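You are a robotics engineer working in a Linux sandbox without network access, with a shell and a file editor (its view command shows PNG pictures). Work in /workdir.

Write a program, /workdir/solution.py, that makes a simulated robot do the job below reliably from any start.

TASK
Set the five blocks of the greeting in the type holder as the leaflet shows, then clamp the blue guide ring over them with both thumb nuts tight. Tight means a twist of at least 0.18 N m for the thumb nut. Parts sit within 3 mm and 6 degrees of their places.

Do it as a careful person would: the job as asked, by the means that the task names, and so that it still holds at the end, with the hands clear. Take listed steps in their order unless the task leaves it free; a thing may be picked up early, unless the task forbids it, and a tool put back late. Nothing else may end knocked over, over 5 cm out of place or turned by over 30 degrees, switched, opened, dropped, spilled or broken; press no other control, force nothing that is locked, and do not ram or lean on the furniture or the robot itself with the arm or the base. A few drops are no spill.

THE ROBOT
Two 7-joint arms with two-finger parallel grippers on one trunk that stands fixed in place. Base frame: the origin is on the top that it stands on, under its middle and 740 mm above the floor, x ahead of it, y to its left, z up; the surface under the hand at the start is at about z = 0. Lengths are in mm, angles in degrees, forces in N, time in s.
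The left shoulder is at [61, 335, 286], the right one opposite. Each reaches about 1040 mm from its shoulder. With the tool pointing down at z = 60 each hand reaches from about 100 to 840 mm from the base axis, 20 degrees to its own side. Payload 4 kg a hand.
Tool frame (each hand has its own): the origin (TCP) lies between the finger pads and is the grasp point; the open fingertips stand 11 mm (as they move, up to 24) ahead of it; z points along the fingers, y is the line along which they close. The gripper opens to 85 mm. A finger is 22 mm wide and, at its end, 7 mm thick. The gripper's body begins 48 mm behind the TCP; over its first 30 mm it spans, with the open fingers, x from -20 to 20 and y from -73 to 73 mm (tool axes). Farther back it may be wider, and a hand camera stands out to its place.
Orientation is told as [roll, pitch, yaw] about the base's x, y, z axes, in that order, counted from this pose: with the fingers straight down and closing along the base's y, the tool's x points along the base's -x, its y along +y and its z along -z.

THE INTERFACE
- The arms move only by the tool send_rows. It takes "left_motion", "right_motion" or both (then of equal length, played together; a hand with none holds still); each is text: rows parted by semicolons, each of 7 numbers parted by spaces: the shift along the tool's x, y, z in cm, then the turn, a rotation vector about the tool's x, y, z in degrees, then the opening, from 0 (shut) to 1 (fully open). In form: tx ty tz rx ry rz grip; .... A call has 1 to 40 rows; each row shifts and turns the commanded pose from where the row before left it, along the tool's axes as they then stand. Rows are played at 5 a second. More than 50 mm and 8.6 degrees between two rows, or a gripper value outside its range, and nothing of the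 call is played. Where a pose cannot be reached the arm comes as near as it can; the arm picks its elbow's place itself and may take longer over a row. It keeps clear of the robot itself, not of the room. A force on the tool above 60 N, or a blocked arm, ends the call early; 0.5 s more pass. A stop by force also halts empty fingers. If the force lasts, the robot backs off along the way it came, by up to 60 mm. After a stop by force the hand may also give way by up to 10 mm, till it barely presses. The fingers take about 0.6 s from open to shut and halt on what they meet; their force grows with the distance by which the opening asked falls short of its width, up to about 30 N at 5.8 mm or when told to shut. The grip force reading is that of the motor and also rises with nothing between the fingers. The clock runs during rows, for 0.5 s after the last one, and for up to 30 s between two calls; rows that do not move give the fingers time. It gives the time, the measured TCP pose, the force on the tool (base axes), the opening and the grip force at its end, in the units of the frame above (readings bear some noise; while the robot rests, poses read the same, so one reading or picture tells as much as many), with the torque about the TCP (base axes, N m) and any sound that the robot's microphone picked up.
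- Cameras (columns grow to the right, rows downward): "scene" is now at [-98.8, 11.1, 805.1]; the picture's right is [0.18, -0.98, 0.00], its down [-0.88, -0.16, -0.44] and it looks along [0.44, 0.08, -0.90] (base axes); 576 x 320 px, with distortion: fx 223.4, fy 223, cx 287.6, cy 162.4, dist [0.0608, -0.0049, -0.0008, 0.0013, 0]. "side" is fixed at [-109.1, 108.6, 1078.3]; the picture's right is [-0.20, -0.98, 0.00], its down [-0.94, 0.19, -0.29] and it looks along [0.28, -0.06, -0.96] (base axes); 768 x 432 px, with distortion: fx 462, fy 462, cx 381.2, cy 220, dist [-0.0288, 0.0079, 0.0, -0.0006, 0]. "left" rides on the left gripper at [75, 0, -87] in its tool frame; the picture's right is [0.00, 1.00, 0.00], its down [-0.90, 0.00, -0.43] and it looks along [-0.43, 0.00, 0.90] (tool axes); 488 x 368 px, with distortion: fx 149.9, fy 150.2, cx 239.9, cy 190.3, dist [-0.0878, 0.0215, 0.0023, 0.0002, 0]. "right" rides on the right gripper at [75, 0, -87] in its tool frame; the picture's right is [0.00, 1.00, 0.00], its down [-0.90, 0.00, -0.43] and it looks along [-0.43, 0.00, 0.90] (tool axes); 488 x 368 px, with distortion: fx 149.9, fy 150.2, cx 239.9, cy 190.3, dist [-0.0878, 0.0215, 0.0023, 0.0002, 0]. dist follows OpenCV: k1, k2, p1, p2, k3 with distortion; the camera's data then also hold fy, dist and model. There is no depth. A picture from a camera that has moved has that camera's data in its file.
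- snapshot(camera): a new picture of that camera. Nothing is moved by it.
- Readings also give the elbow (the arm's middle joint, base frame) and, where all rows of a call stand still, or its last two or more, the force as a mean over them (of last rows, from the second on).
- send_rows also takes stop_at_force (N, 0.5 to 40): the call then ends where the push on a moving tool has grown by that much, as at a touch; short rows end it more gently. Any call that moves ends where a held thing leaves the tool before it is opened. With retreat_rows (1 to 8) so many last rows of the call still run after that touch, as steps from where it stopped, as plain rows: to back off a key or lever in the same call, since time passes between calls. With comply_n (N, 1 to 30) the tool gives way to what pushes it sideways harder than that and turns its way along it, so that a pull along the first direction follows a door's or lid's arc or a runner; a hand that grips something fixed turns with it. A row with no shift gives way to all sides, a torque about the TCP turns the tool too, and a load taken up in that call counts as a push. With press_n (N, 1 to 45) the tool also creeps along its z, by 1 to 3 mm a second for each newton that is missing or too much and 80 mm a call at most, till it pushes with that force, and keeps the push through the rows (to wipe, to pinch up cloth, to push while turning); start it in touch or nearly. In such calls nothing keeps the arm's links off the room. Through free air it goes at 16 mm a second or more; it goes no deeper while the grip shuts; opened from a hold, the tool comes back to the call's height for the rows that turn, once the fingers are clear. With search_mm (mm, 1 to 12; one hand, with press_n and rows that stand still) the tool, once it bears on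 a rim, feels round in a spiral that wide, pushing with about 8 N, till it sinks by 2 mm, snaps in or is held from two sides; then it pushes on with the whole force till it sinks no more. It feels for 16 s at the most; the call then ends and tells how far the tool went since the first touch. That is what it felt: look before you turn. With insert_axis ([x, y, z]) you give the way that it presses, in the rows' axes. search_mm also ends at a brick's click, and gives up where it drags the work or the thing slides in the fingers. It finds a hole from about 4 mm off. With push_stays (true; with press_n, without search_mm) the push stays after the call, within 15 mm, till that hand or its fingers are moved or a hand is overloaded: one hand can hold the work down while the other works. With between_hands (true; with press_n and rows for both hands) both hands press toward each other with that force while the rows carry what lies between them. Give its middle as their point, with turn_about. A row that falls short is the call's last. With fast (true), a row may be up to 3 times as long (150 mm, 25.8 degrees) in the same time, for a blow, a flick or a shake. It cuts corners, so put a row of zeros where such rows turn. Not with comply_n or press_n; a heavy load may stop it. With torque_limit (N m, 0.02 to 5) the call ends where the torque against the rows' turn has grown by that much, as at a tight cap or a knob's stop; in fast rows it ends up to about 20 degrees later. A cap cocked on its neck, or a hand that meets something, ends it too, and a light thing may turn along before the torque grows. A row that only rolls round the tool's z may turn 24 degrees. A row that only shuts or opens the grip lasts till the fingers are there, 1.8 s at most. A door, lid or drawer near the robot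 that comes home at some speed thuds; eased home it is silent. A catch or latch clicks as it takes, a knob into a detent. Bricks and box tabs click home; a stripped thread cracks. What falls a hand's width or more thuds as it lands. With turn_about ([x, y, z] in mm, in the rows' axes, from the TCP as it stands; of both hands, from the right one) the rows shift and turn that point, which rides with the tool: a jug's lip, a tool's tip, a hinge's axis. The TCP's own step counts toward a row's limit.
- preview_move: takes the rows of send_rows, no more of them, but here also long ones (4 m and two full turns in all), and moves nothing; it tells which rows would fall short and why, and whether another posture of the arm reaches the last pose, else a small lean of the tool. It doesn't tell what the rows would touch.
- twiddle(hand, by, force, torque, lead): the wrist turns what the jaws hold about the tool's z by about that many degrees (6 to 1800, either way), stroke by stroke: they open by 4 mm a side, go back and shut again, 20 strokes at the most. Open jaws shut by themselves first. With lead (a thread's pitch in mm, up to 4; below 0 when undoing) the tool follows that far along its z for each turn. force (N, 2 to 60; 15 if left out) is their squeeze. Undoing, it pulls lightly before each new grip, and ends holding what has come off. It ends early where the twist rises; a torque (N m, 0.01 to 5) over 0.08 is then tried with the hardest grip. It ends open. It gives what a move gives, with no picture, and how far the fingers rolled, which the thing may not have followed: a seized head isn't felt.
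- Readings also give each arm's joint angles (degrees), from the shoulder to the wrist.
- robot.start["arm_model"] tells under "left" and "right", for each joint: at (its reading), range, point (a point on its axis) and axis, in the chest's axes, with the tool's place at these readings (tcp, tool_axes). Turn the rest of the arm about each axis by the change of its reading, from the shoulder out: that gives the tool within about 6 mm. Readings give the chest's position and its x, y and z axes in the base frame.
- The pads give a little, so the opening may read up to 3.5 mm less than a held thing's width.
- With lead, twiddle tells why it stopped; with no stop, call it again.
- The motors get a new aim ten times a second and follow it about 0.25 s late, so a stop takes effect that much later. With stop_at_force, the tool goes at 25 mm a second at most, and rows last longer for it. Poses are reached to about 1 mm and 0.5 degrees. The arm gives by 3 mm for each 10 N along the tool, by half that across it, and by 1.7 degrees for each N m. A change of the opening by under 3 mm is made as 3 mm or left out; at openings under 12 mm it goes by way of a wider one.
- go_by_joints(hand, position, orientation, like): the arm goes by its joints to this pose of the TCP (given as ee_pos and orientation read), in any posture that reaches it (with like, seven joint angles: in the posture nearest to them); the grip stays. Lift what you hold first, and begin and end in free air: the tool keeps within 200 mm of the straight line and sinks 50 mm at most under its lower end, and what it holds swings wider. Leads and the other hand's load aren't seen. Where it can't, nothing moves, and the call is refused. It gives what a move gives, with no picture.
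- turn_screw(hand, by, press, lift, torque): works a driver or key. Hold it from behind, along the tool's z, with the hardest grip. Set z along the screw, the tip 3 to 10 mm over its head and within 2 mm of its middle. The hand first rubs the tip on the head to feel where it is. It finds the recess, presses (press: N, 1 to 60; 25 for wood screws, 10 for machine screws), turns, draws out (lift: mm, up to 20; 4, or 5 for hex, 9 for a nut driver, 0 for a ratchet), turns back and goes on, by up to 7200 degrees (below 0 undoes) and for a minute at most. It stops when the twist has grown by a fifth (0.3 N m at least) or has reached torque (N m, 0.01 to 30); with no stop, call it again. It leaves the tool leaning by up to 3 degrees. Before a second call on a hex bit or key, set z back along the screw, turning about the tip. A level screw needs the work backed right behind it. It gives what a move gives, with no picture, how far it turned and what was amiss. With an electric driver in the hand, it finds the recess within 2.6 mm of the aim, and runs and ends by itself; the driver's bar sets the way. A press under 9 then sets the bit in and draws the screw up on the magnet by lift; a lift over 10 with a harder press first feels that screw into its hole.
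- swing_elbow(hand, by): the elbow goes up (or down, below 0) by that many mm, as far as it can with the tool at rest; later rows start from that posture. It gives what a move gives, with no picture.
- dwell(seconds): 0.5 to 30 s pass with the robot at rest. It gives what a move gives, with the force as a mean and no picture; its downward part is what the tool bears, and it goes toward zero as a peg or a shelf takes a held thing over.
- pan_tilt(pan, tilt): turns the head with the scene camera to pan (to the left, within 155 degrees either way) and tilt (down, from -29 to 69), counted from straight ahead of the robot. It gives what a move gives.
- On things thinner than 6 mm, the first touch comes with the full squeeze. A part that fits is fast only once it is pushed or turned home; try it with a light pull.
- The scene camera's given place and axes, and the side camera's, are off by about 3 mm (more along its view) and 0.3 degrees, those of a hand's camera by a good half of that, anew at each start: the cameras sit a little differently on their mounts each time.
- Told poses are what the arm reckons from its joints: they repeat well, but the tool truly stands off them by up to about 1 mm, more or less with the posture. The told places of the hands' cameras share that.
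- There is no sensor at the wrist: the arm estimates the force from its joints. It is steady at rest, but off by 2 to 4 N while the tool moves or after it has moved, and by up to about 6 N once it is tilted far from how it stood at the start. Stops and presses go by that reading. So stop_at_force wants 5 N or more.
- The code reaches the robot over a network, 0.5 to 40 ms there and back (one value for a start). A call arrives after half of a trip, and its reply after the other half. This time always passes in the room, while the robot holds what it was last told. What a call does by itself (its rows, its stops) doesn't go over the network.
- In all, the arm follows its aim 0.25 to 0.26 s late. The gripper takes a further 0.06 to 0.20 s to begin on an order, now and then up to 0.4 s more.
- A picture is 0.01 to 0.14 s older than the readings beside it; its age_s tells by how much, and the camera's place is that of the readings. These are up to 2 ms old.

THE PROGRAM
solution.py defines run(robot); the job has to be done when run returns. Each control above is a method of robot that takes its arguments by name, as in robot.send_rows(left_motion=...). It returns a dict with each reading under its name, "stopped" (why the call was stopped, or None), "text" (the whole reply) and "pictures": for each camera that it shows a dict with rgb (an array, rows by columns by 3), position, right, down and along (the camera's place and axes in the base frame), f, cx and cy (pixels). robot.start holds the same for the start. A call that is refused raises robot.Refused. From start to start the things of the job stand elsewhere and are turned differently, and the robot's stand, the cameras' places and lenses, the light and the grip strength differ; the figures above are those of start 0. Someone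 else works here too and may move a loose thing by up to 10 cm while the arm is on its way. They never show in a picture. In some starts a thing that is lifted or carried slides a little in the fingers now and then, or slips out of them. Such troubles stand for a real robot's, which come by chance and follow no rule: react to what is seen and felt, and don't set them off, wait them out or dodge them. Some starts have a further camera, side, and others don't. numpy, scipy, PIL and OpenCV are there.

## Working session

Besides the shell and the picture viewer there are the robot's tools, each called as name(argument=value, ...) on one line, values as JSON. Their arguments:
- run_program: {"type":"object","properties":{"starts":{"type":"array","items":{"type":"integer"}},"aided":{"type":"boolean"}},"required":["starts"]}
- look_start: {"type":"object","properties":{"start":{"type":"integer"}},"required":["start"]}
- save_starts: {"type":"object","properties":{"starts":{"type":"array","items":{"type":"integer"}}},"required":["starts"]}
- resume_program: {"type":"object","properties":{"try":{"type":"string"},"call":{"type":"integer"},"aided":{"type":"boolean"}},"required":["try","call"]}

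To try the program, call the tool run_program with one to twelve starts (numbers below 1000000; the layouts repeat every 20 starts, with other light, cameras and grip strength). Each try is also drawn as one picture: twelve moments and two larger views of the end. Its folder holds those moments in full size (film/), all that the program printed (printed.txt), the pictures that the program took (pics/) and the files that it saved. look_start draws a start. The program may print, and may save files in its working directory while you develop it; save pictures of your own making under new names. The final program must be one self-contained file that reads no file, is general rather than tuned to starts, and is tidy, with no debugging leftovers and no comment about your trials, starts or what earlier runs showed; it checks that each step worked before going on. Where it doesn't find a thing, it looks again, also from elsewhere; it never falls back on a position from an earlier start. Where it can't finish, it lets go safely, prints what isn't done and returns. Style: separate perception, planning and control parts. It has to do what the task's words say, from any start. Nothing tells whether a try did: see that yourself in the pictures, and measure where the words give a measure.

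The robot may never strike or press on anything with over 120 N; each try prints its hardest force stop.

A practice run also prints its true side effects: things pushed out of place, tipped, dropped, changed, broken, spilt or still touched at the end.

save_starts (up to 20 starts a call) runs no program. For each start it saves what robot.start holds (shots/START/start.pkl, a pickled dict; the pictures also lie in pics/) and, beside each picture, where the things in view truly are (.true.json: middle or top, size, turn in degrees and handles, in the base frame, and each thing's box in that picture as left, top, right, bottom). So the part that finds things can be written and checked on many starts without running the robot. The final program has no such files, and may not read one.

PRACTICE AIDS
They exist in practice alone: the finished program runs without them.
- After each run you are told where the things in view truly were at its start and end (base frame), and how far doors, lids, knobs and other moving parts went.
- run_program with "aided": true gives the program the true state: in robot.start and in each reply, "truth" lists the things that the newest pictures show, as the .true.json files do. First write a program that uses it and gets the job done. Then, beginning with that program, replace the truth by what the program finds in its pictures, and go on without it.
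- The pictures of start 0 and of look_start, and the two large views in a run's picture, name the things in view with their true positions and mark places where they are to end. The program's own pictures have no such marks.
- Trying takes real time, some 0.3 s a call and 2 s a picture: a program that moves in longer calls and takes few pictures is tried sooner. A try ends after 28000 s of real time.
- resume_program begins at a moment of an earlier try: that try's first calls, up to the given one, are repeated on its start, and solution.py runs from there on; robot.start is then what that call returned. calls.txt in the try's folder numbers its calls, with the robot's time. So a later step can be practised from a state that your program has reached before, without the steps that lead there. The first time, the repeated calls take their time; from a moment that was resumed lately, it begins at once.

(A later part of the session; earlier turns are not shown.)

```bash
cd /workdir && cat src/a_base.py src/b_view.py
```

```text
"""Set a greeting in a type holder, lay the guide ring over it and screw down both thumb nuts.

The file has four parts: what is known of the things and the robot, perception, planning and
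control. Lengths are in mm, angles in degrees, forces in N; places are in the base frame.
"""
import copy
import itertools
from dataclasses import dataclass
from functools import cached_property, lru_cache, partial

import cv2
import numpy as np
from scipy import ndimage
from scipy.spatial import ConvexHull, cKDTree
from scipy.spatial.transform import Rotation
from scipy.special import ndtr

# ======================================================================================
# The things and the robot
# ======================================================================================

PLATE = (156.0, 92.0)           # the holder's plate; its long side is the holder's x
PLATE_TOP = 14.0
POCKET_FLOOR = 6.0
POCKET_PLAY = 0.45              # between the set type and each wall of the pocket
STUD_X, STUD_TOP = 60.0, 44.0
COLLAR_RADIUS, COLLAR_TOP = 12.0, 24.0

BLOCK_WIDTH, BLOCK_HEIGHT = 14.0, 23.0
BLOCK_LENGTH = {"a": 18.0, "have": 36.0, "heart": 23.0, "day": 31.0, "lovely": 54.0}
SLOTS = {"a": (-18.0, 14.0), "have": (9.0, 14.0), "heart": (-15.5, -14.0), "day": (11.5, -14.0), "lovely": (0.0, 0.0)}    # in the leaflet's order

RING_OUTER, RING_INNER, RING_THICK = 45.0, 35.0, 6.0
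TAB_END, TAB_WIDTH, HOLE_RADIUS = 74.0, 28.0, 3.2
REST_TOP = 12.0
REST_BARS = [(np.array([x, 0.0, 6.0]), np.array(half)) for x, half in ((26, (4.0, 50.0, 6.0)), (-26, (4.0, 50.0, 6.0)), (0, (26.0, 7.0, 6.0)))]

NUT_RADIUS, NUT_HEIGHT, NUT_HEAD, NUT_BORE = 12.9, 15.0, 8.5, 3.25
THREAD_PITCH, TIGHT_TORQUE = 1.0, 0.3

SMALL = (*BLOCK_LENGTH, "nut")

ARM_AXIS = {"left": np.array([60.0, 330.0]), "right": np.array([60.0, -330.0])}
SHOULDER_Z, WRIST_TO_TCP = 286.0, 309.5
FULL_OPENING = 85.0
CAMERA_AT = np.array([75.0, 0.0, -87.0])
TOOL_DOWN = np.diag([-1.0, 1.0, -1.0])
UP = np.array([0.0, 0.0, 1.0])
CORNER_SIGNS = np.array(list(itertools.product((-1.0, 1.0), repeat=3)))


def wrap(angle, period=360.0):
    return (angle + period / 2) % period - period / 2


def heading(angle):
    return np.array([np.cos(np.radians(angle)), np.sin(np.radians(angle)), 0.0])


def bearing(vector):
    return float(np.degrees(np.arctan2(vector[1], vector[0])))


def turn(vector):
    """Rotation matrix of a rotation vector."""
    return cv2.Rodrigues(np.radians(np.asarray(vector, float)))[0]


def turn_vector(matrix):
    return Rotation.from_matrix(matrix).as_rotvec(degrees=True)


def apart(a, b):
    """Distance of two points as seen from above."""
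    return float(np.hypot(a[0] - b[0], a[1] - b[1]))


class Pose:
    """A rigid placement: origin p, and axes as the columns of R."""

    def __init__(self, p=(0.0, 0.0, 0.0), R=None):
        self.p = np.array(p, float)
        self.R = np.eye(3) if R is None else np.array(R, float)

    @staticmethod
    def level(p, yaw):
        return Pose(p, turn(UP * yaw))

    @staticmethod
    def tool(p, yaw, lean=(0.0, 0.0, 0.0)):
        """A tool that points down, then leans by a level rotation vector."""
        return Pose(p, turn(lean) @ turn(UP * yaw) @ TOOL_DOWN)

    def __matmul__(self, other):
        return Pose(self.p + self.R @ other.p, self.R @ other.R)

    def __call__(self, points):
        return np.asarray(points, float) @ self.R.T + self.p

    def inverse(self):
        return Pose(-self.R.T @ self.p, self.R.T)

    def shifted(self, by):
        return Pose(self.p + by, self.R)

    def nudged(self, step):
        """Shifted by step[:3] and turned about the own origin by step[3:], in the parent's axes."""
        return Pose(self.p + step[:3], turn(step[3:]) @ self.R)

    def step_to(self, other):
        return np.r_[other.p - self.p, turn_vector(other.R @ self.R.T)]

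    @property
    def yaw(self):
        return bearing(self.R[:, 0])

    @property
    def tilt(self):
        return float(np.degrees(np.arccos(np.clip(self.R[2, 2], -1, 1))))

    def yaw_and_lean(self):
        """The arguments that Pose.tool makes this orientation from."""
        axis = np.cross(-UP, self.R[:, 2])
        size = np.linalg.norm(axis)
        lean = axis / max(size, 1e-9) * np.degrees(np.arctan2(size, -self.R[2, 2]))
        return bearing((turn(-lean) @ self.R @ TOOL_DOWN)[:, 0]), lean


def half_size(kind):
    """Half the extent of a block or nut. Their origins are in their middles; a block's x is its length, its z the printed face."""
    if kind == "nut":
        return np.array([NUT_RADIUS, NUT_RADIUS, NUT_HEIGHT / 2])
    return np.array([BLOCK_LENGTH[kind], BLOCK_WIDTH, BLOCK_HEIGHT]) / 2


def corners(kind):
    """Points whose hull is the outline of a block or nut."""
    if kind == "nut":
        return np.array([heading(a) + UP * s for a in range(0, 360, 20) for s in (1, -1)]) * half_size(kind)
    return CORNER_SIGNS * half_size(kind)


def hulls(kind):
    """Point sets whose hulls cover a block, a nut or the ring. The ring's origin is in its upper face."""
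    if kind != "ring":
        return [corners(kind)]
    disc = [RING_OUTER * heading(a) - UP * z for a in range(0, 360, 20) for z in (0, RING_THICK)]
    return [np.array(disc), (CORNER_SIGNS - UP) * [TAB_END, TAB_WIDTH / 2, RING_THICK / 2]]


def finger_reach(opening):
    """How far the fingertips stand ahead of the TCP."""
    return -32.6 + np.sqrt(57.0 ** 2 - (opening / 2 - 5.8) ** 2)


# ======================================================================================
# Perception: pictures, and fitting the edges of a known shape to them
# ======================================================================================

TABLE_COLOUR = np.array([72.0, 100.0, 107.0], np.float32)


def balanced(rgb):
    """The picture with its colours scaled so that the table has its usual colour."""
    smooth = cv2.GaussianBlur(rgb, (0, 0), 2.0)[::3, ::3].reshape(-1, 3)
    red, green, blue = smooth.T
    table = smooth[(green - red > 0.085 * (green + red + 20)) & (blue < 1.35 * green) & (blue > 0.8 * green)]
    return rgb * (TABLE_COLOUR / np.median(table, 0)) if len(table) > 200 else rgb


class View:
    """A picture with its camera. For a hand's camera it also holds the tool's pose."""

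    def __init__(self, picture, tool=None, opening=None):
        self.rgb = balanced(np.asarray(picture["rgb"], np.float32))
        self.told = Pose(picture["position"], np.array([picture[k] for k in ("right", "down", "along")]).T)
        self.camera = self.told
        self.focal = np.array([picture["f"], picture.get("fy", picture["f"])], float)
        self.middle = np.array([picture["cx"], picture["cy"]], float)
        self.dist = np.array(picture.get("dist", np.zeros(5)), float)
        self.tool, self.opening = tool, opening
        self.blind = np.zeros(self.rgb.shape[:2], np.uint8)

    @cached_property
    def masks(self):
        red, green, blue = np.moveaxis(cv2.GaussianBlur(self.rgb, (0, 0), 0.8), -1, 0)
        greenish = green - red > 0.065 * (green + red + 20)
        deep_blue = (blue > 1.28 * green + 3) & (blue > 1.5 * red + 8)
        warm = red - blue > 0.05 * (red + blue + 20)
        grey = ~greenish & ~deep_blue & ~warm
        masks = {"table": greenish & (blue < 1.26 * green) & (blue > red), "blue": deep_blue, "warm": warm,
                 "brass": (red - blue > 0.36 * (red + blue + 20)) & (green > 0.62 * red),
                 "paper": grey & (green > 105), "dark": grey & (green < 115),
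                 "print": ndimage.binary_dilation(warm | deep_blue, iterations=2)}
        return {name: mask.astype(np.float32) for name, mask in masks.items()}

    def mask_at(self, name, points):
        """How much of a colour the picture shows at these points; none outside the picture."""
        pixels = self.project(points)
        shown = ndimage.map_coordinates(self.masks[name], [pixels[..., 1], pixels[..., 0]], order=1)
        return shown * self.within(pixels, 0)

    def remount(self, mount):
        """Apply a correction of the camera's place on the hand (shift and turn in the tool's axes)."""
        self.camera = self.told.nudged(np.r_[self.tool.R @ mount[:3], self.tool.R @ mount[3:]])
        return self

    def project(self, points):
        q = (np.asarray(points, float) - self.camera.p) @ self.camera.R
        depth = np.maximum(q[..., 2], 1e-3)
        x, y = q[..., 0] / depth, q[..., 1] / depth
        k1, k2, p1, p2, k3 = self.dist
        r = np.minimum(x * x + y * y, 6.0)
        gain = 1 + r * (k1 + r * (k2 + r * k3))
        bent = [x * gain + 2 * p1 * x * y + p2 * (r + 2 * x * x), y * gain + p1 * (r + 2 * y * y) + 2 * p2 * x * y]
        return np.stack(bent, -1) * self.focal + self.middle

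    def rays(self, pixels):
        pixels = np.asarray(pixels, float)
        flat = ((pixels - self.middle) / self.focal).reshape(-1, 1, 2)
        xy = cv2.undistortPointsIter(flat, np.eye(3), self.dist, None, None, (cv2.TERM_CRITERIA_COUNT, 20, 0))
        xy = xy.reshape(pixels.shape)
        return np.concatenate([xy, np.ones_like(xy[..., :1])], -1) @ self.camera.R.T

    def on_level(self, pixels, z):
        rays = self.rays(pixels)
        return self.camera.p + rays * ((z - self.camera.p[2]) / np.minimum(rays[..., 2:], -1e-6))

    def sample(self, pixels):
        pixels = np.asarray(pixels, np.float32)
        return cv2.remap(self.rgb, pixels[..., 0], pixels[..., 1], cv2.INTER_CUBIC, borderMode=cv2.BORDER_REPLICATE)

    def within(self, pixels, border=2):
        size = np.array(self.rgb.shape[1::-1]) - 1
        return np.all((pixels >= border) & (pixels <= size - border), -1)

    def shadow(self, hulls):
        """The pixels that the convex hulls of some point sets cover."""
        mask = np.zeros_like(self.blind)
        for points in hulls:
            if np.all((points - self.camera.p) @ self.camera.R[:, 2] > 10):
                cv2.fillConvexPoly(mask, cv2.convexHull(np.round(self.project(points)).astype(np.int32)), 1)
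        return mask

    def hide(self, hulls):
        """Mark what a held thing keeps the camera from seeing."""
        self.blind = cv2.dilate(self.shadow(hulls), np.ones((7, 7), np.uint8))

    def uncovered(self):
        view = copy.copy(self)
        view.blind = np.zeros_like(self.blind)
        return view

    def sees(self, points, margin=2.0):
        """Which points lie in the picture and are not hidden by the camera's own gripper or its load."""
        points = np.asarray(points, float)
        pixels = self.project(points)
        seen = self.within(pixels) & (ndimage.map_coordinates(self.blind, [pixels[..., 1], pixels[..., 0]], order=0) == 0)
        if self.tool is not None:
            seen &= ~self.behind_gripper(points, margin)
        return seen

    def behind_gripper(self, points, margin):
        to_tool = self.tool.inverse()
        eye, local = to_tool(self.camera.p), to_tool(points)
        hidden = np.zeros(local.shape[:-1], bool)
        for low, high in gripper_boxes(self.opening):
            hidden |= crosses_box(eye, local, low - margin, high + margin)
        return hidden


def gripper_boxes(opening):
    """Boxes in the tool's frame that hold the fingers, their links and the gripper's body."""
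    half, tip = opening / 2, finger_reach(opening)
    boxes = [([-38, -45, -150], [38, 45, -72]), ([-20, -40, -72], [20, 40, -46])]
    for low, high in (([-11, half, tip - 38], [11, half + 7.5, tip]),
                      ([-14, half + 1, tip - 52], [14, half + 30, tip - 36]),
                      ([-20, min(half, 12), -80], [20, max(half + 31, 52), tip - 48])):
        boxes += [(low, high), ([low[0], -high[1], low[2]], [high[0], -low[1], high[2]])]
    return [(np.array(low, float), np.array(high, float)) for low, high in boxes]


def crosses_box(eye, points, low, high):
    """Whether the lines from the eye to the points pass through an axis-parallel box."""
    way = points - eye
    way = np.where(np.abs(way) < 1e-9, 1e-9, way)
    a, b = (low - eye) / way, (high - eye) / way
    enter, leave = np.minimum(a, b).max(-1), np.maximum(a, b).min(-1)
    return (enter < leave) & (enter < 1) & (leave > 0)


@dataclass
class Edges:
    """Points on a shape's level edges with their outward normals, and the mix of red, green and
    blue that is higher inside the edge than outside."""
    points: np.ndarray
    normals: np.ndarray
    mix: np.ndarray

    @staticmethod
    def line(a, b, normal, mix, spacing=3.0):
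        count = max(2, int(np.linalg.norm(np.subtract(b, a)) / spacing) + 1)
        return Edges(np.linspace(a, b, count), np.tile(np.array(normal, float), (count, 1)), np.tile(mix, (count, 1)))

    @staticmethod
    def circle(centre, radius, mix, spacing=2.5):
        """A negative radius makes a hole."""
        count = max(12, int(2 * np.pi * abs(radius) / spacing))
        out = np.array([heading(a) for a in np.arange(count) * 360.0 / count])
        return Edges(centre + abs(radius) * out, np.sign(radius) * out, np.tile(mix, (count, 1)))

    @staticmethod
    def rectangle(length, width, z, mix, corner, spacing=3.0):
        a, b = length / 2, width / 2
        sides = []
        for s in (1, -1):
            sides.append(Edges.line((corner - a, s * b, z), (a - corner, s * b, z), (0, s, 0), mix, spacing))
            sides.append(Edges.line((s * a, corner - b, z), (s * a, b - corner, z), (s, 0, 0), mix, spacing))
        return Edges.join(sides)

    @staticmethod
    def join(parts):
        return Edges(*(np.vstack([getattr(e, k) for e in parts]) for k in ("points", "normals", "mix")))

    def only(self, keep):
        return Edges(self.points[keep], self.normals[keep], self.mix[keep])

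    def facing(self, eye):
        """Tangent of the angle at which the eye looks onto the wall under each edge point."""
        sight = eye - self.points
        return (sight * self.normals).sum(1) / np.maximum(sight[:, 2], 1.0)


@dataclass
class EdgeHits:
    """Where the points of a shape's edges were found in a view."""
    view: View
    points: np.ndarray
    pixels: np.ndarray
    normals: np.ndarray
    weights: np.ndarray
    sought: int

    def misses(self, pose):
        return ((self.view.project(pose(self.points)) - self.pixels) * self.normals).sum(1)


def find_edges(view, shape, pose, reach):
    """Search up to `reach` pixels across each visible edge point for the strongest fitting step."""
    edges = shape(pose.inverse()(view.camera.p))
    edges = edges.only(view.sees(pose(edges.points)))
    if len(edges.points) == 0:
        return EdgeHits(view, edges.points, np.zeros((0, 2)), np.zeros((0, 2)), np.zeros(0), 0)
    at = view.project(pose(edges.points))
    along = view.project(pose(edges.points + 0.1 * np.cross(UP, edges.normals))) - at
    along /= np.linalg.norm(along, axis=1, keepdims=True) + 1e-12
    across = along[:, ::-1] * [1, -1]
    outward = view.project(pose(edges.points + 0.1 * edges.normals)) - at
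    across *= np.sign((across * outward).sum(1, keepdims=True))
    step, pad = 0.25, 8
    offsets = np.arange(-round(reach / step) - pad, round(reach / step) + pad + 1) * step
    line = at[:, None] + across[:, None] * offsets[:, None]
    colour = np.mean([view.sample(line + k * along[:, None]) for k in (-1, 0, 1)], 0)
    profile = np.einsum("nkc,nc->nk", colour, edges.mix)
    fall = -ndimage.gaussian_filter1d(profile, 0.55 / step, axis=1, order=1)[:, pad:-pad] / step
    offsets = offsets[pad:-pad]
    peak = np.argmax(fall * (1 - 0.4 * (offsets / reach) ** 2), 1)
    rows = np.arange(len(peak))
    for _ in range(3):
        peak = np.clip(peak, 1, len(offsets) - 2)
        before, here, after = (fall[rows, peak + k] for k in (-1, 0, 1))
        peak = peak + (after > here) - (before > here)
    peak = np.clip(peak, 1, len(offsets) - 2)
    before, here, after = (fall[rows, peak + k] for k in (-1, 0, 1))
    good = (here >= before) & (here >= after) & (here > 2.5)
    offset = offsets[peak] + step * 0.5 * (after - before) / np.maximum(2 * here - before - after, 1e-6)
    pixels = at + across * offset[:, None]
    return EdgeHits(view, edges.points[good], pixels[good], across[good], np.minimum(here[good] / 8, 1), len(at))


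def solve(residuals, size, steps=4):
    """Robust Gauss-Newton from zero. `residuals` gives (data, prior) in units of their scatter."""
    x = np.zeros(size)
    for _ in range(steps):
        data, prior = residuals(x)
        now = np.r_[data, prior]
        slopes = np.array([np.r_[residuals(x + 0.01 * e)] - now for e in np.eye(size)]).T / 0.01
        weight = np.r_[1 / np.sqrt(1 + (data / 1.5) ** 2), np.ones(len(prior))]
        x = x - np.linalg.lstsq(slopes * weight[:, None], now * weight, rcond=None)[0]
    return x


ON_TABLE = np.array([30.0, 30.0, 0.3, 0.05, 0.05, 30.0])     # how freely a fit may shift and turn a thing
EDGE_SCATTER = 0.3                                            # pixels


@dataclass
class Fit:
    pose: Pose
    share: float        # of the visible edge points, those that lie where the pose puts them
    count: int
    spread: float       # of those points across their main direction, in mm

    @property
    def is_sure(self):
        return self.share > 0.6 and self.count > 50 and self.spread > 20


def fit_edges(views, shape, pose, freedom=ON_TABLE, reaches=(6, 3, 1.5, 1.5)):
    start = pose
    for reach in reaches:
        hits = [find_edges(view, shape, pose, reach) for view in views]
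        scatter = max(EDGE_SCATTER, reach / 5)

        def residuals(x):
            moved = pose.nudged(x)
            return np.concatenate([h.misses(moved) * h.weights for h in hits]) / scatter, start.step_to(moved) / freedom

        pose = pose.nudged(solve(residuals, 6))
    close = np.vstack([h.points[np.abs(h.misses(pose)) < 0.7] for h in hits])
    spread = np.sqrt(max(np.linalg.eigvalsh(np.cov(close[:, :2].T))[0], 0.0)) if len(close) > 3 else 0.0
    return Fit(pose, len(close) / max(1, sum(h.sought for h in hits)), len(close), spread)


def fit_mount(views, shape, pose):
    """Find how the camera really sits on the hand, from views of one thing with the hand turned differently."""
    mount, start = np.zeros(6), pose
    mount_freedom = np.array([2.0, 2.0, 2.0, 0.15, 0.15, 0.05])
    for reach in (6, 3, 1.5, 1.5):
        hits = [find_edges(view.remount(mount), shape, pose, reach) for view in views]
        scatter = max(EDGE_SCATTER, reach / 5)

        def residuals(x):
            moved = pose.nudged(x[:6])
            for view in views:
                view.remount(mount + x[6:])
            return (np.concatenate([h.misses(moved) * h.weights for h in hits]) / scatter,
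                    np.r_[start.step_to(moved) / ON_TABLE, (mount + x[6:]) / mount_freedom])

        x = solve(residuals, 12)
        pose, mount = pose.nudged(x[:6]), mount + x[6:]
    for view in views:
        view.remount(mount)
    return mount, fit_edges(views, shape, pose, reaches=(1.5,))


NOT_TEAL = np.array([1.0, -0.8, -0.2])
BRIGHT = np.array([0.34, 0.33, 0.33])
BLUE = np.array([-0.3, -0.7, 1.0])
PAPER = np.array([1.0, -0.4, 0.0])
PLATE_POINTS = np.array([(x, y, PLATE_TOP) for x in (-65, -35, 0, 35, 65) for y in (-33, 33)], float)
RING_POINTS = np.array([(RING_OUTER + RING_INNER) / 2 * heading(a) for a in range(0, 360, 30)])


def holder_shape(eye, ringed=False):
    """The plate's outline as it stands against the table, and the collars unless the ring hides them."""
    top, foot = (Edges.rectangle(*PLATE, z, NOT_TEAL, 9.0) for z in (PLATE_TOP, 0.0))
    rim = Edges.join([top.only(top.facing(eye) < 0.02), foot.only(foot.facing(eye) > (0.1 if ringed else np.inf))])

    def sight_at(z):
        return rim.points + (eye - rim.points) * ((z - rim.points[:, 2]) / (eye[2] - rim.points[:, 2]))[:, None]

    hidden = np.zeros(len(rim.points), bool)
    for z in (COLLAR_TOP, COLLAR_TOP + RING_THICK, STUD_TOP) if ringed else (COLLAR_TOP,):
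        x, y, _ = np.abs(sight_at(z)).T
        hidden |= np.hypot(x - STUD_X, y) < COLLAR_RADIUS + 3.5
        if ringed and z < STUD_TOP:
            hidden |= (np.hypot(x, y) < RING_OUTER + 3) | ((x < TAB_END + 3) & (y < TAB_WIDTH / 2 + 3))
    collars = [Edges.circle(np.array([x, 0.0, COLLAR_TOP]), COLLAR_RADIUS, BRIGHT, 2.0) for x in (STUD_X, -STUD_X)]
    return Edges.join([rim.only(~hidden)] + ([] if ringed else collars))


def ring_shape(eye):
    """The ring's origin is in its upper face."""
    outer = Edges.circle(np.zeros(3), RING_OUTER, BLUE)
    parts = [outer.only(np.abs(outer.points[:, 1]) > TAB_WIDTH / 2 + 3), Edges.circle(np.zeros(3), -RING_INNER, BLUE)]
    for s in (1, -1):
        parts.append(Edges.line((s * TAB_END, -8, 0), (s * TAB_END, 8, 0), (s, 0, 0), BLUE, 2.0))
        for y in (TAB_WIDTH / 2, -TAB_WIDTH / 2):
            parts.append(Edges.line((s * 47, y, 0), (s * 68, y, 0), (0, np.sign(y), 0), BLUE, 2.0))
    edges = Edges.join(parts)
    holes = [Edges.circle(np.array([s * STUD_X, 0.0, 0.0]), -HOLE_RADIUS, BLUE, 1.3) for s in (1, -1)]
    return Edges.join([edges.only(edges.facing(eye) < 0.02)] + holes)
```

```bash
cd /workdir && cat src/c_block.py src/d_scene.py
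```

```text
# ======================================================================================
# Perception: blocks and nuts, by drawing the part and comparing the drawing with the picture
# ======================================================================================

GLYPH_STEP = 0.5
GLYPH_SHADES = " .+#"
GLYPHS = {
    "a": """
|              |
|    .......   |
|  .+##++++#+  |
| .+###+...#+. |
| .###+.   ..  |
| .####.       |
| .####++..    |
| .####++##+.  |
| .####..+###+ |
| .###+  .####.|
| .####   +###.|
| +####. .+###.|
|.+####+++###+ |
|.+++++.+++++. |
""",
    "have": """
|                                                     .... |
|                                                    +###+ |
|                                                   .####. |
|                                                   .####  |
|                                                   .####  |
|                                                   .####  |
|    ....      ...         .      ......       ......####  |
|  .+###++.  .+##.  ..++++++.  +####+###.    .+###+++####  |
| +###++###. .+##.   .+####+  +####. .+#+.  .+###++++####  |
|.###+  +###. .+#.   .+###+   +###.   .++.  .###+.  .####  |
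|+###.  ####+  +#+. .+####.  .####.        .+###+.  .+###  |
|+###+.+####+  .+#+..+###+   .####+....   ..+###+....####  |
|.+##++######.  .++++####.   .#####++++++...+###+...+####  |
|......+#####.   ++++###+    .+###+++####+..+###+...+####. |
|       ####+.   .######.    .+###...+####..+###+...+####  |
|      .####+    .+####+      ####. .+####...###+.  .###+  |
|      +###+      .####.     .####+..+####. .####. .+####  |
|.+++++###+       .###+      .####+++####+..+####+..+####+ |
|.++++++++         .#+       .+++++++++++.  ++++++...+++#+.|
|   .               .                ...        ..         |
|                                                          |
|                                                          |
|                                                          |
|                                                          |
""",
    "heart": """
|    ..+++.       ..++...    |
|   .+#####++.   .+######+   |
|  .#########+  +#########+  |
|  ###########+++##########. |
| +########################+ |
| +#########################.|
| +#########################.|
| +#########################.|
| .########################+ |
|  +#######################. |
|   +#####################+  |
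|   .####################+   |
|     +#################+    |
|      +###############+     |
|       +############+.      |
|        .##########+        |
|         .+#######+         |
|           +#####.          |
|            +###.           |
|             +#+            |
|             .+.            |
|                            |
""",
    "day": """
|                                              |
|                               ......         |
|                              .+###++.        |
|                              .+####.         |
|                               +###+          |
|                               +###+          |
|                               +###+          |
| ....   ......     ........    +####+....     |
|.++++. .++##++.  .+#######+.  .+####+++##+.   |
|.+##+. .+####++..+####+.+##+. .+###+..+####.  |
| .+++.  +####+..+####+   .+.   +###+   .####. |
|  +++. .+###+.  +####.         +###+    +###+ |
|  .+#+..####+   .####++...    .+###+    +###+ |
|  .+##+####+.   .#####+##++.  .+###+.   +###+ |
|   .+######+    .####+.+####. .+###+.   +###+ |
|   .+#####+.    +####.  +###+..+###+.  .+###+ |
|    .+####+.    .####.  +####..+###+.  .+###. |
|    .+####.     +####+..+####..+####.  +###+. |
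|     .+##+.    .+#####+#####++++####+++###+.  |
|      +##+     .++++++++##++..++###++###++.   |
|      .+#.                     ..........     |
|      .+#+                                    |
|       .++. ...                               |
|        +++++++                               |
|        .++###+                               |
|         ..+..                                |
""",
    "lovely": """
|                                                                        |
|                 ....                                              ...  |
|                +###+.                                            ++#++.|
|               .+###+.                                           .+####.|
|                +###.                                             +###+ |
|                +###.                                             +###+ |
|               .+###.                                             +###+ |
| ...   ......  .+###.       ..      ...     .         ......      +###+ |
|.+#+. .++####+..+###.   .+#+##++   .+#+.   .+####+. .+######+..  .+###+ |
|.##+.  .#####+..+###.  .+###++##+. .+#+.   .#####+..+###++####+. .+###+ |
| .#+   .####+. .+###.  +###. .###+  .#+.   .####+  +###+..+###+. .+###+ |
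|  ++.  +####.. .+###. .####. .####.  +#+   +####. .+###+..+####. .+###+.|
|  ++. .+###+.. .+###. .####+.+####+  .#+  .####+  .####+..+####+..+###+ |
|  .++..####... .+###. .+####+#####.  .++. +###+.  .####+..+####+..+###+ |
|   ++++###+... .+###.  ...++.+####.   .+++####.   .####+..+####+..+###+ |
|   .+#####.    .+###.         ####.    +#####+     +###+  .####+..+###+ |
|    +####+.    .+###.        .####.    .#####.     +###+  .####.  +###+ |
|    .####.     .+###+        +###+      +###+      .###+..+###+   +###+.|
|     +##+.    .+#####. ...+++###+       .###.       +###++###+.  .#####.|
|     .#+.     .+####+....+++##+.         +#+         .++++++.    .+++++.|
|     .++.      ..        ....                                           |
|      ++.   ..                                                          |
|      .++.  ++                                                          |
|       .++.+#+.                                                         |
|        +####+.                                                         |
|         ++++.                                                          |
""",
}

PIXEL_BLUR = 0.75
FACES = [(axis, sign) for axis in range(3) for sign in (1, -1)]


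def glyph(name, blur):
    """Ink cover of a block's face and a little more, blurred by so many mm."""
    rows = GLYPHS[name].strip("\n").split("\n")
    ink = np.array([[GLYPH_SHADES.index(c) for c in row.strip("|")] for row in rows], np.float32) / 3
    face = np.array([BLOCK_WIDTH, BLOCK_LENGTH[name]]) / GLYPH_STEP
    margins = [(int(m), int(m)) for m in (face - ink.shape) / 2 + 2]
    return ndimage.gaussian_filter(np.pad(ink, margins), blur / GLYPH_STEP)


def shade_steps(place, count):
    """Weights that blend so many shades along a place that runs from -1 to 1."""
    return np.maximum(1 - np.abs((np.clip(place, -1, 1) + 1) / 2 * (count - 1) - np.arange(count)[:, None]), 0)


class Patch:
    """The pixels round a part, in two colour channels in which the ground behind it is blank.
    On a mixed ground, what lies just outside the part's outline is taken to go on behind it."""

    def __init__(self, view, kind, pose, mixed=False, border=4):
        self.view, self.kind = view, kind
        outline = view.project(pose(corners(kind)))
        size = np.array(view.rgb.shape[1::-1]) - 1
        low = np.clip(np.floor(outline.min(0)) - border, 0, size).astype(int)
        high = np.clip(np.ceil(outline.max(0)) + border, 0, size).astype(int)
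        pixels = np.mgrid[low[0]:high[0] + 1, low[1]:high[1] + 1].reshape(2, -1).T
        sides = ConvexHull(outline).equations
        outside = (pixels @ sides[:, :2].T + sides[:, 2]).max(1)
        pixels, outside = pixels[outside < border], outside[outside < border]
        self.usable = (outside < 0).sum() > 40 and (outside > 2.2).sum() > 10
        if not self.usable:
            return
        self.rays = view.rays(pixels)
        self.flat = (self.rays @ view.camera.R)[:, :2] * view.focal[0]
        colour = view.rgb[pixels[:, 1], pixels[:, 0]]
        ground = np.flatnonzero(outside > 2.2)
        blank = np.median(colour[ground], 0) + 1.0
        self.values = colour @ np.linalg.qr(np.c_[blank, [1.0, 0.0, 0.0], [0.0, 1.0, 0.0]])[0][:, 1:]
        self.behind = self.values[ground[cKDTree(pixels[ground]).query(pixels)[1]]] * mixed
        self.strength = np.sqrt((self.values[outside < 0] ** 2).mean())
        self.pixel_size = (pose.p - view.camera.p) @ view.camera.R[:, 2] / view.focal[0]
        if kind in BLOCK_LENGTH:
            self.ink = glyph(kind, 0.6 * PIXEL_BLUR * self.pixel_size)

    def flatten(self, points):
        q = (points - self.view.camera.p) @ self.view.camera.R
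        return q[:, :2] / q[:, 2:] * self.view.focal[0]

    def cover(self, outline):
        """How much of each pixel a convex outline covers."""
        q = self.flatten(outline)
        sides = np.roll(q, -1, 0) - q
        inward = sides[:, ::-1] * [-1, 1] / (np.linalg.norm(sides, axis=1, keepdims=True) + 1e-9)
        inward *= np.sign(inward[0] @ (q.mean(0) - q[0]))
        inside = (self.flat @ inward.T - (q * inward).sum(1)) / PIXEL_BLUR
        if len(q) > 4:
            return ndtr(inside.min(1))
        inside = ndtr(inside)
        return np.maximum(inside[:, 0] + inside[:, 2] - 1, 0) * np.maximum(inside[:, 1] + inside[:, 3] - 1, 0)

    def draw_block(self, pose):
        """Layers whose colours are left open: a few shades on each face, and the marks on top of them."""
        half = half_size(self.kind)
        eye, rays = pose.inverse()(self.view.camera.p), self.rays @ pose.R
        faces, marks = [], []
        for axis, sign in FACES:
            if sign * eye[axis] <= half[axis]:
                continue
            face = np.insert(np.array([(-1.0, -1.0), (1.0, -1.0), (1.0, 1.0), (-1.0, 1.0)]), axis, sign, 1)
            cover = self.cover(pose(face * half))
            towards = np.minimum(sign * rays[:, axis], -1e-3) * sign
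            spot = eye + rays * ((sign * half[axis] - eye[axis]) / towards)[:, None]
            along, printed = (2 if axis == 0 else 0), (axis, sign) == (2, 1)
            faces += list(cover * shade_steps(spot[:, along] / half[along], 3 if printed else 2))
            if printed:
                middle = (np.array(self.ink.shape) - 1) / 2
                at = [middle[0] - spot[:, 1] / GLYPH_STEP, middle[1] + spot[:, 0] / GLYPH_STEP]
                marks.append(cover * ndimage.map_coordinates(self.ink, at, order=1))
        return faces, marks

    def draw_nut(self, pose):
        eye = pose.inverse()(self.view.camera.p)
        up, down = UP * NUT_HEIGHT / 2, UP * (NUT_HEIGHT / 2 - NUT_HEAD)
        rim = np.array([heading(bearing(eye) + a) for a in np.arange(-90, 270, 10)])
        reach = np.degrees(np.arccos(min(NUT_RADIUS / max(np.hypot(*eye[:2]), 1e-6), 1.0)))
        near = np.array([heading(bearing(eye) + a) for a in np.linspace(-1, 1, 15) * max(reach, 1.0)])
        far = np.array([heading(bearing(eye) + 180 + a) for a in np.linspace(-1, 1, 23) * (180 - max(reach, 2.0))])
        top = self.cover(pose(NUT_RADIUS * rim + up))
        whole = self.cover(pose(np.vstack([NUT_RADIUS * near + down, NUT_RADIUS * far + up]))) if reach > 3 else top
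        middle, *ends = self.flatten(pose(np.array([up, up + NUT_RADIUS * rim[0], up + NUT_RADIUS * rim[9]])))
        across, along = np.linalg.lstsq(np.transpose(ends - middle), (self.flat - middle).T, rcond=None)[0]
        faces = [*(top * shade_steps(along, 2)), *(np.maximum(whole - top, 0) * shade_steps(across, 4))]
        return faces, [top * np.clip(across, -1, 1), self.cover(pose(NUT_BORE * rim[::2] + up))]

    def residuals(self, pose):
        faces, marks = self.draw_nut(pose) if self.kind == "nut" else self.draw_block(pose)
        layers = np.array(faces + marks).T
        values = self.values - self.behind * (1 - np.sum(faces, 0))[:, None]
        colours = np.linalg.solve(layers.T @ layers + 1e-2 * np.eye(layers.shape[1]), layers.T @ values)
        return values - layers @ colours

    def misfit(self, pose):
        """What the drawing leaves unexplained, as a share of what is there."""
        return float(np.sqrt((self.residuals(pose) ** 2).mean()) / max(self.strength, 1.0))


def fit_part(view, kind, pose, freedom=ON_TABLE, mixed=(False, True), axes=np.eye(3)):
    """Refine the pose of a block or nut, with `freedom` along the given axes. Gives the pose and the misfit."""
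    start, axes = pose, np.kron(np.eye(2), axes)
    for ground in mixed:
        patch = Patch(view, kind, pose, ground)
        if not patch.usable:
            return pose, 1.0
        scatter = 0.12 * patch.strength + 2.0
        pose = pose.nudged(solve(lambda x: (patch.residuals(pose.nudged(x)).ravel() / scatter,
                                            start.step_to(pose.nudged(x)) @ axes / freedom), 6))
    return pose, patch.misfit(pose)


def glyph_guesses(view, centre, radius):
    """(likeness, name, pose) of upright blocks near a point of the plane of their faces, the best first."""
    line = np.arange(-int(radius + 24), int(radius + 24) + 1.0)
    square = np.stack([*np.meshgrid(line, -line), np.zeros((len(line), len(line)))], -1)
    pixels = view.project(centre + square)
    red, green, _ = np.moveaxis(view.sample(pixels), -1, 0)
    redness = np.maximum((red - green) / (red + green + 20), 0.05).astype(np.float32)
    redness += np.random.default_rng(0).normal(0, 0.01, redness.shape).astype(np.float32)
    blur = 0.8 * np.linalg.norm(centre - view.camera.p) / view.focal[0]
    inks = {name: cv2.resize(glyph(name, blur), None, fx=GLYPH_STEP, fy=GLYPH_STEP, interpolation=cv2.INTER_AREA) for name in GLYPHS}
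    best, middle = {}, (len(line) - 1) / 2
    for yaw in np.arange(0.0, 180.0, 7.5):
        turned = cv2.warpAffine(redness, cv2.getRotationMatrix2D((middle, middle), -yaw, 1.0), redness.shape, borderMode=cv2.BORDER_REFLECT)
        for name, ink in inks.items():
            for flip in (0, 2):
                likeness = cv2.matchTemplate(turned, np.rot90(ink, flip).copy(), cv2.TM_CCOEFF_NORMED)
                rows, columns = np.indices(likeness.shape) + (np.array(ink.shape)[:, None, None] - 1) / 2 - middle
                at = np.unravel_index(np.argmax(likeness - (np.hypot(rows, columns) > radius)), likeness.shape)
                if likeness[at] > best.get(name, (0.0,))[0]:
                    place = centre + turn(UP * yaw) @ [columns[at], -rows[at], -BLOCK_HEIGHT / 2]
                    best[name] = (float(likeness[at]), name, Pose.level(place, yaw + 90 * flip))
    return sorted(best.values(), key=lambda guess: -guess[0])


# ======================================================================================
# Perception: finding things on the table
# ======================================================================================

LEAFLET_WIDTH, LEAFLET_HEIGHT, LEAFLET_LEAN, LEAFLET_DEPTH = 420.0, 265.0, 0.5, 193.0
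MAP_LOW, MAP_HIGH = np.array([-120.0, -800.0]), np.array([950.0, 850.0])


def table_map(step):
    """Points of a grid over the table, by x and y."""
    xs, ys = (np.arange(low, high, step) for low, high in zip(MAP_LOW, MAP_HIGH))
    return np.stack([*np.meshgrid(xs, ys, indexing="ij"), np.zeros((len(xs), len(ys)))], -1)


def box_kernel(boxes, yaw, step):
    """A filter over the table map that takes the mean over turned boxes (x from, x to, y from, y to)."""
    reach = int(max(np.hypot(max(-b[0], b[1]), max(-b[2], b[3])) for b in boxes) / step) + 1
    grid = np.stack([*np.meshgrid(*[np.arange(-reach, reach + 1) * step] * 2, indexing="ij")], -1)
    x, y = np.moveaxis(grid @ turn(UP * yaw)[:2, :2], -1, 0)
    inside = sum((x >= b[0]) & (x <= b[1]) & (y >= b[2]) & (y <= b[3]) for b in boxes)
    return (inside / inside.sum()).astype(np.float32)


def best_places(score_at, yaws, grid, count):
    """The highest peaks of a score over the table map and a list of turns."""
    scores = np.array([score_at(yaw) for yaw in yaws])
    best, which = scores.max(0), scores.argmax(0)
    peaks = np.argwhere(best == ndimage.maximum_filter(best, 7))
    peaks = sorted(map(tuple, peaks), key=lambda at: -best[at])[:count]
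    return [(Pose.level(grid[at], yaws[which[at]]), float(best[at])) for at in peaks]


def leaflet_points(xs, heights):
    """Points on the leaflet's face. Its origin is the middle of its foot, and its y points to the wall."""
    return np.array([(x, z * LEAFLET_LEAN, z) for x in xs for z in heights])


def leaflet_score(views, pose):
    """High where the table is seen all round the leaflet's face but never through it, and the face is printed paper."""
    half = LEAFLET_WIDTH / 2
    along = np.linspace(6 - half, half - 6, 22)
    face = np.vstack([leaflet_points(along, (7, 14, 60, 110, 160, 240)), leaflet_points(along[[0, -1]], range(20, 160, 12))])
    foot = np.array([(x, -y, 0) for x in along for y in (5, 12)])
    beside = leaflet_points((-half - 6, -half - 16, half + 6, half + 16), (5, 20, 35, 50, 65, 80))

    def table_at(points):
        return np.max([view.mask_at("table", pose(points)) for view in views], 0).mean()

    def printed(view):
        paper, ink = (view.mask_at(name, pose(face)).mean() for name in ("paper", "print"))
        return min(paper / 0.3, ink / 0.1, 1.0)

    return table_at(foot) + 0.5 * table_at(beside) - 3 * table_at(face) + 0.7 * max(map(printed, views))


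def find_leaflet(views):
    """The leaflet's pose, or None."""
    step, half = 8.0, LEAFLET_WIDTH / 2
    grid = table_map(step)
    table = np.max([view.mask_at("table", grid) for view in views], 0)
    ahead = (grid[..., 0] > 200) & (np.linalg.norm(grid, axis=-1) < 850)

    def score_at(yaw):
        front, back, ends = (cv2.filter2D(table, -1, box_kernel(boxes, yaw, step)) for boxes in (
            [(-half, half, -24, 0)], [(-half, half, 0, 50)], [(-half - 40, -half, 0, 30), (half, half + 40, 0, 30)]))
        return (front + 0.4 * ends - 2 * back) * ahead * (grid @ heading(yaw + 90) > 0)

    found = []
    for pose, _ in best_places(score_at, np.arange(-170.0, -8.0, 3.0), grid, 8):
        score = leaflet_score(views, pose)
        for size in (16, 8, 8, 4, 4, 2, 2):
            for move in (*np.eye(3), *-np.eye(3)):
                tried = pose @ Pose.level((2 * size * move[0], size * move[1], 0), size * move[2] / 4)
                new = leaflet_score(views, tried)
                if new > score:
                    pose, score = tried, new
        found.append((score, pose))
    score, pose = max(found, key=lambda f: f[0])
    return pose if score > 1.45 else None


def guess_holder(view):
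    """Rough poses of dark plates of the holder's size with table round them, the likeliest first."""
    step, (a, b) = 6.0, np.array(PLATE) / 2
    grid = table_map(step) + UP * PLATE_TOP * 0.7
    table, grey = view.mask_at("table", grid), view.mask_at("dark", grid)

    def score_at(yaw):
        inside = cv2.filter2D(grey - table, -1, box_kernel([(-a, a, -b, b)], yaw, step))
        rim = [(-a, a, b, b + 18), (-a, a, -b - 18, -b), (a, a + 18, -b, b), (-a - 18, -a, -b, b)]
        return inside + cv2.filter2D(table - grey, -1, box_kernel(rim, yaw, step))

    return [(pose.shifted(-UP * pose.p[2]), score) for pose, score in best_places(score_at, np.arange(0.0, 180.0, 6.0), grid, 2) if score > 1.0]


@dataclass
class Island:
    """A patch of one colour in a picture."""
    pixels: np.ndarray
    places: np.ndarray      # of its pixels, on a level plane
    area: float             # mm^2
    shore: float            # share of the pixels round it that show the table
    whole: bool             # neither cut by the picture's border nor by the gripper

    @property
    def centre(self):
        return self.places.mean(0)

    @property
    def radius(self):
        return float(np.linalg.norm(self.places - self.centre, axis=1).max())


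def islands(view, colour, z, known=()):
    """The patches of a colour, apart from what lies within the hulls of the known point sets."""
    labels, _ = ndimage.label(view.masks[colour] * (1 - (view.shadow(known) | view.blind)), np.ones((3, 3)))
    found = []
    for number, (rows, columns) in enumerate(ndimage.find_objects(labels), 1):
        window = tuple(slice(max(s.start - 5, 0), s.stop + 5) for s in (rows, columns))
        own = labels[window] == number
        if not 3 <= own.sum() <= 20000:
            continue
        corner = np.array([window[1].start, window[0].start])
        pixels = np.argwhere(own)[:, ::-1] + corner
        if view.rays(pixels)[:, 2].max() > -0.35:
            continue
        places = view.on_level(pixels, z)
        steps = view.on_level(pixels.mean(0) + np.array([[0, 0], [1, 0], [0, 1]]), z)
        area = len(pixels) * abs(np.cross(steps[1] - steps[0], steps[2] - steps[0])[2])
        distance = ndimage.distance_transform_edt(~ndimage.binary_fill_holes(own))
        shore = view.masks["table"][window][(distance > 2) & (distance <= 4)]
        found.append(Island(pixels, places, area, float(shore.mean()) if shore.size else 0.0, bool(view.sees(places, 0.0).all())))
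    return found


def guess_ring(view, z):
    """Rough poses of blue patches of the ring's size."""
    poses = []
    for island in islands(view, "blue", z):
        if island.area > 2200 and 55 < island.radius < 110 and island.shore > 0.2:
            spread = island.places[:, :2] - island.centre[:2]
            poses.append(Pose.level(island.centre, bearing(np.linalg.svd(spread, full_matrices=False)[2][0])))
    return poses


def small_things(view, known=()):
    """Patches of wood or brass that are of a block's or a nut's size and stand on the table."""
    return [island for island in islands(view, "warm", 12.0, known)
            if 70 < island.area < 4500 and island.radius < 70 and island.shore > 0.3]
```

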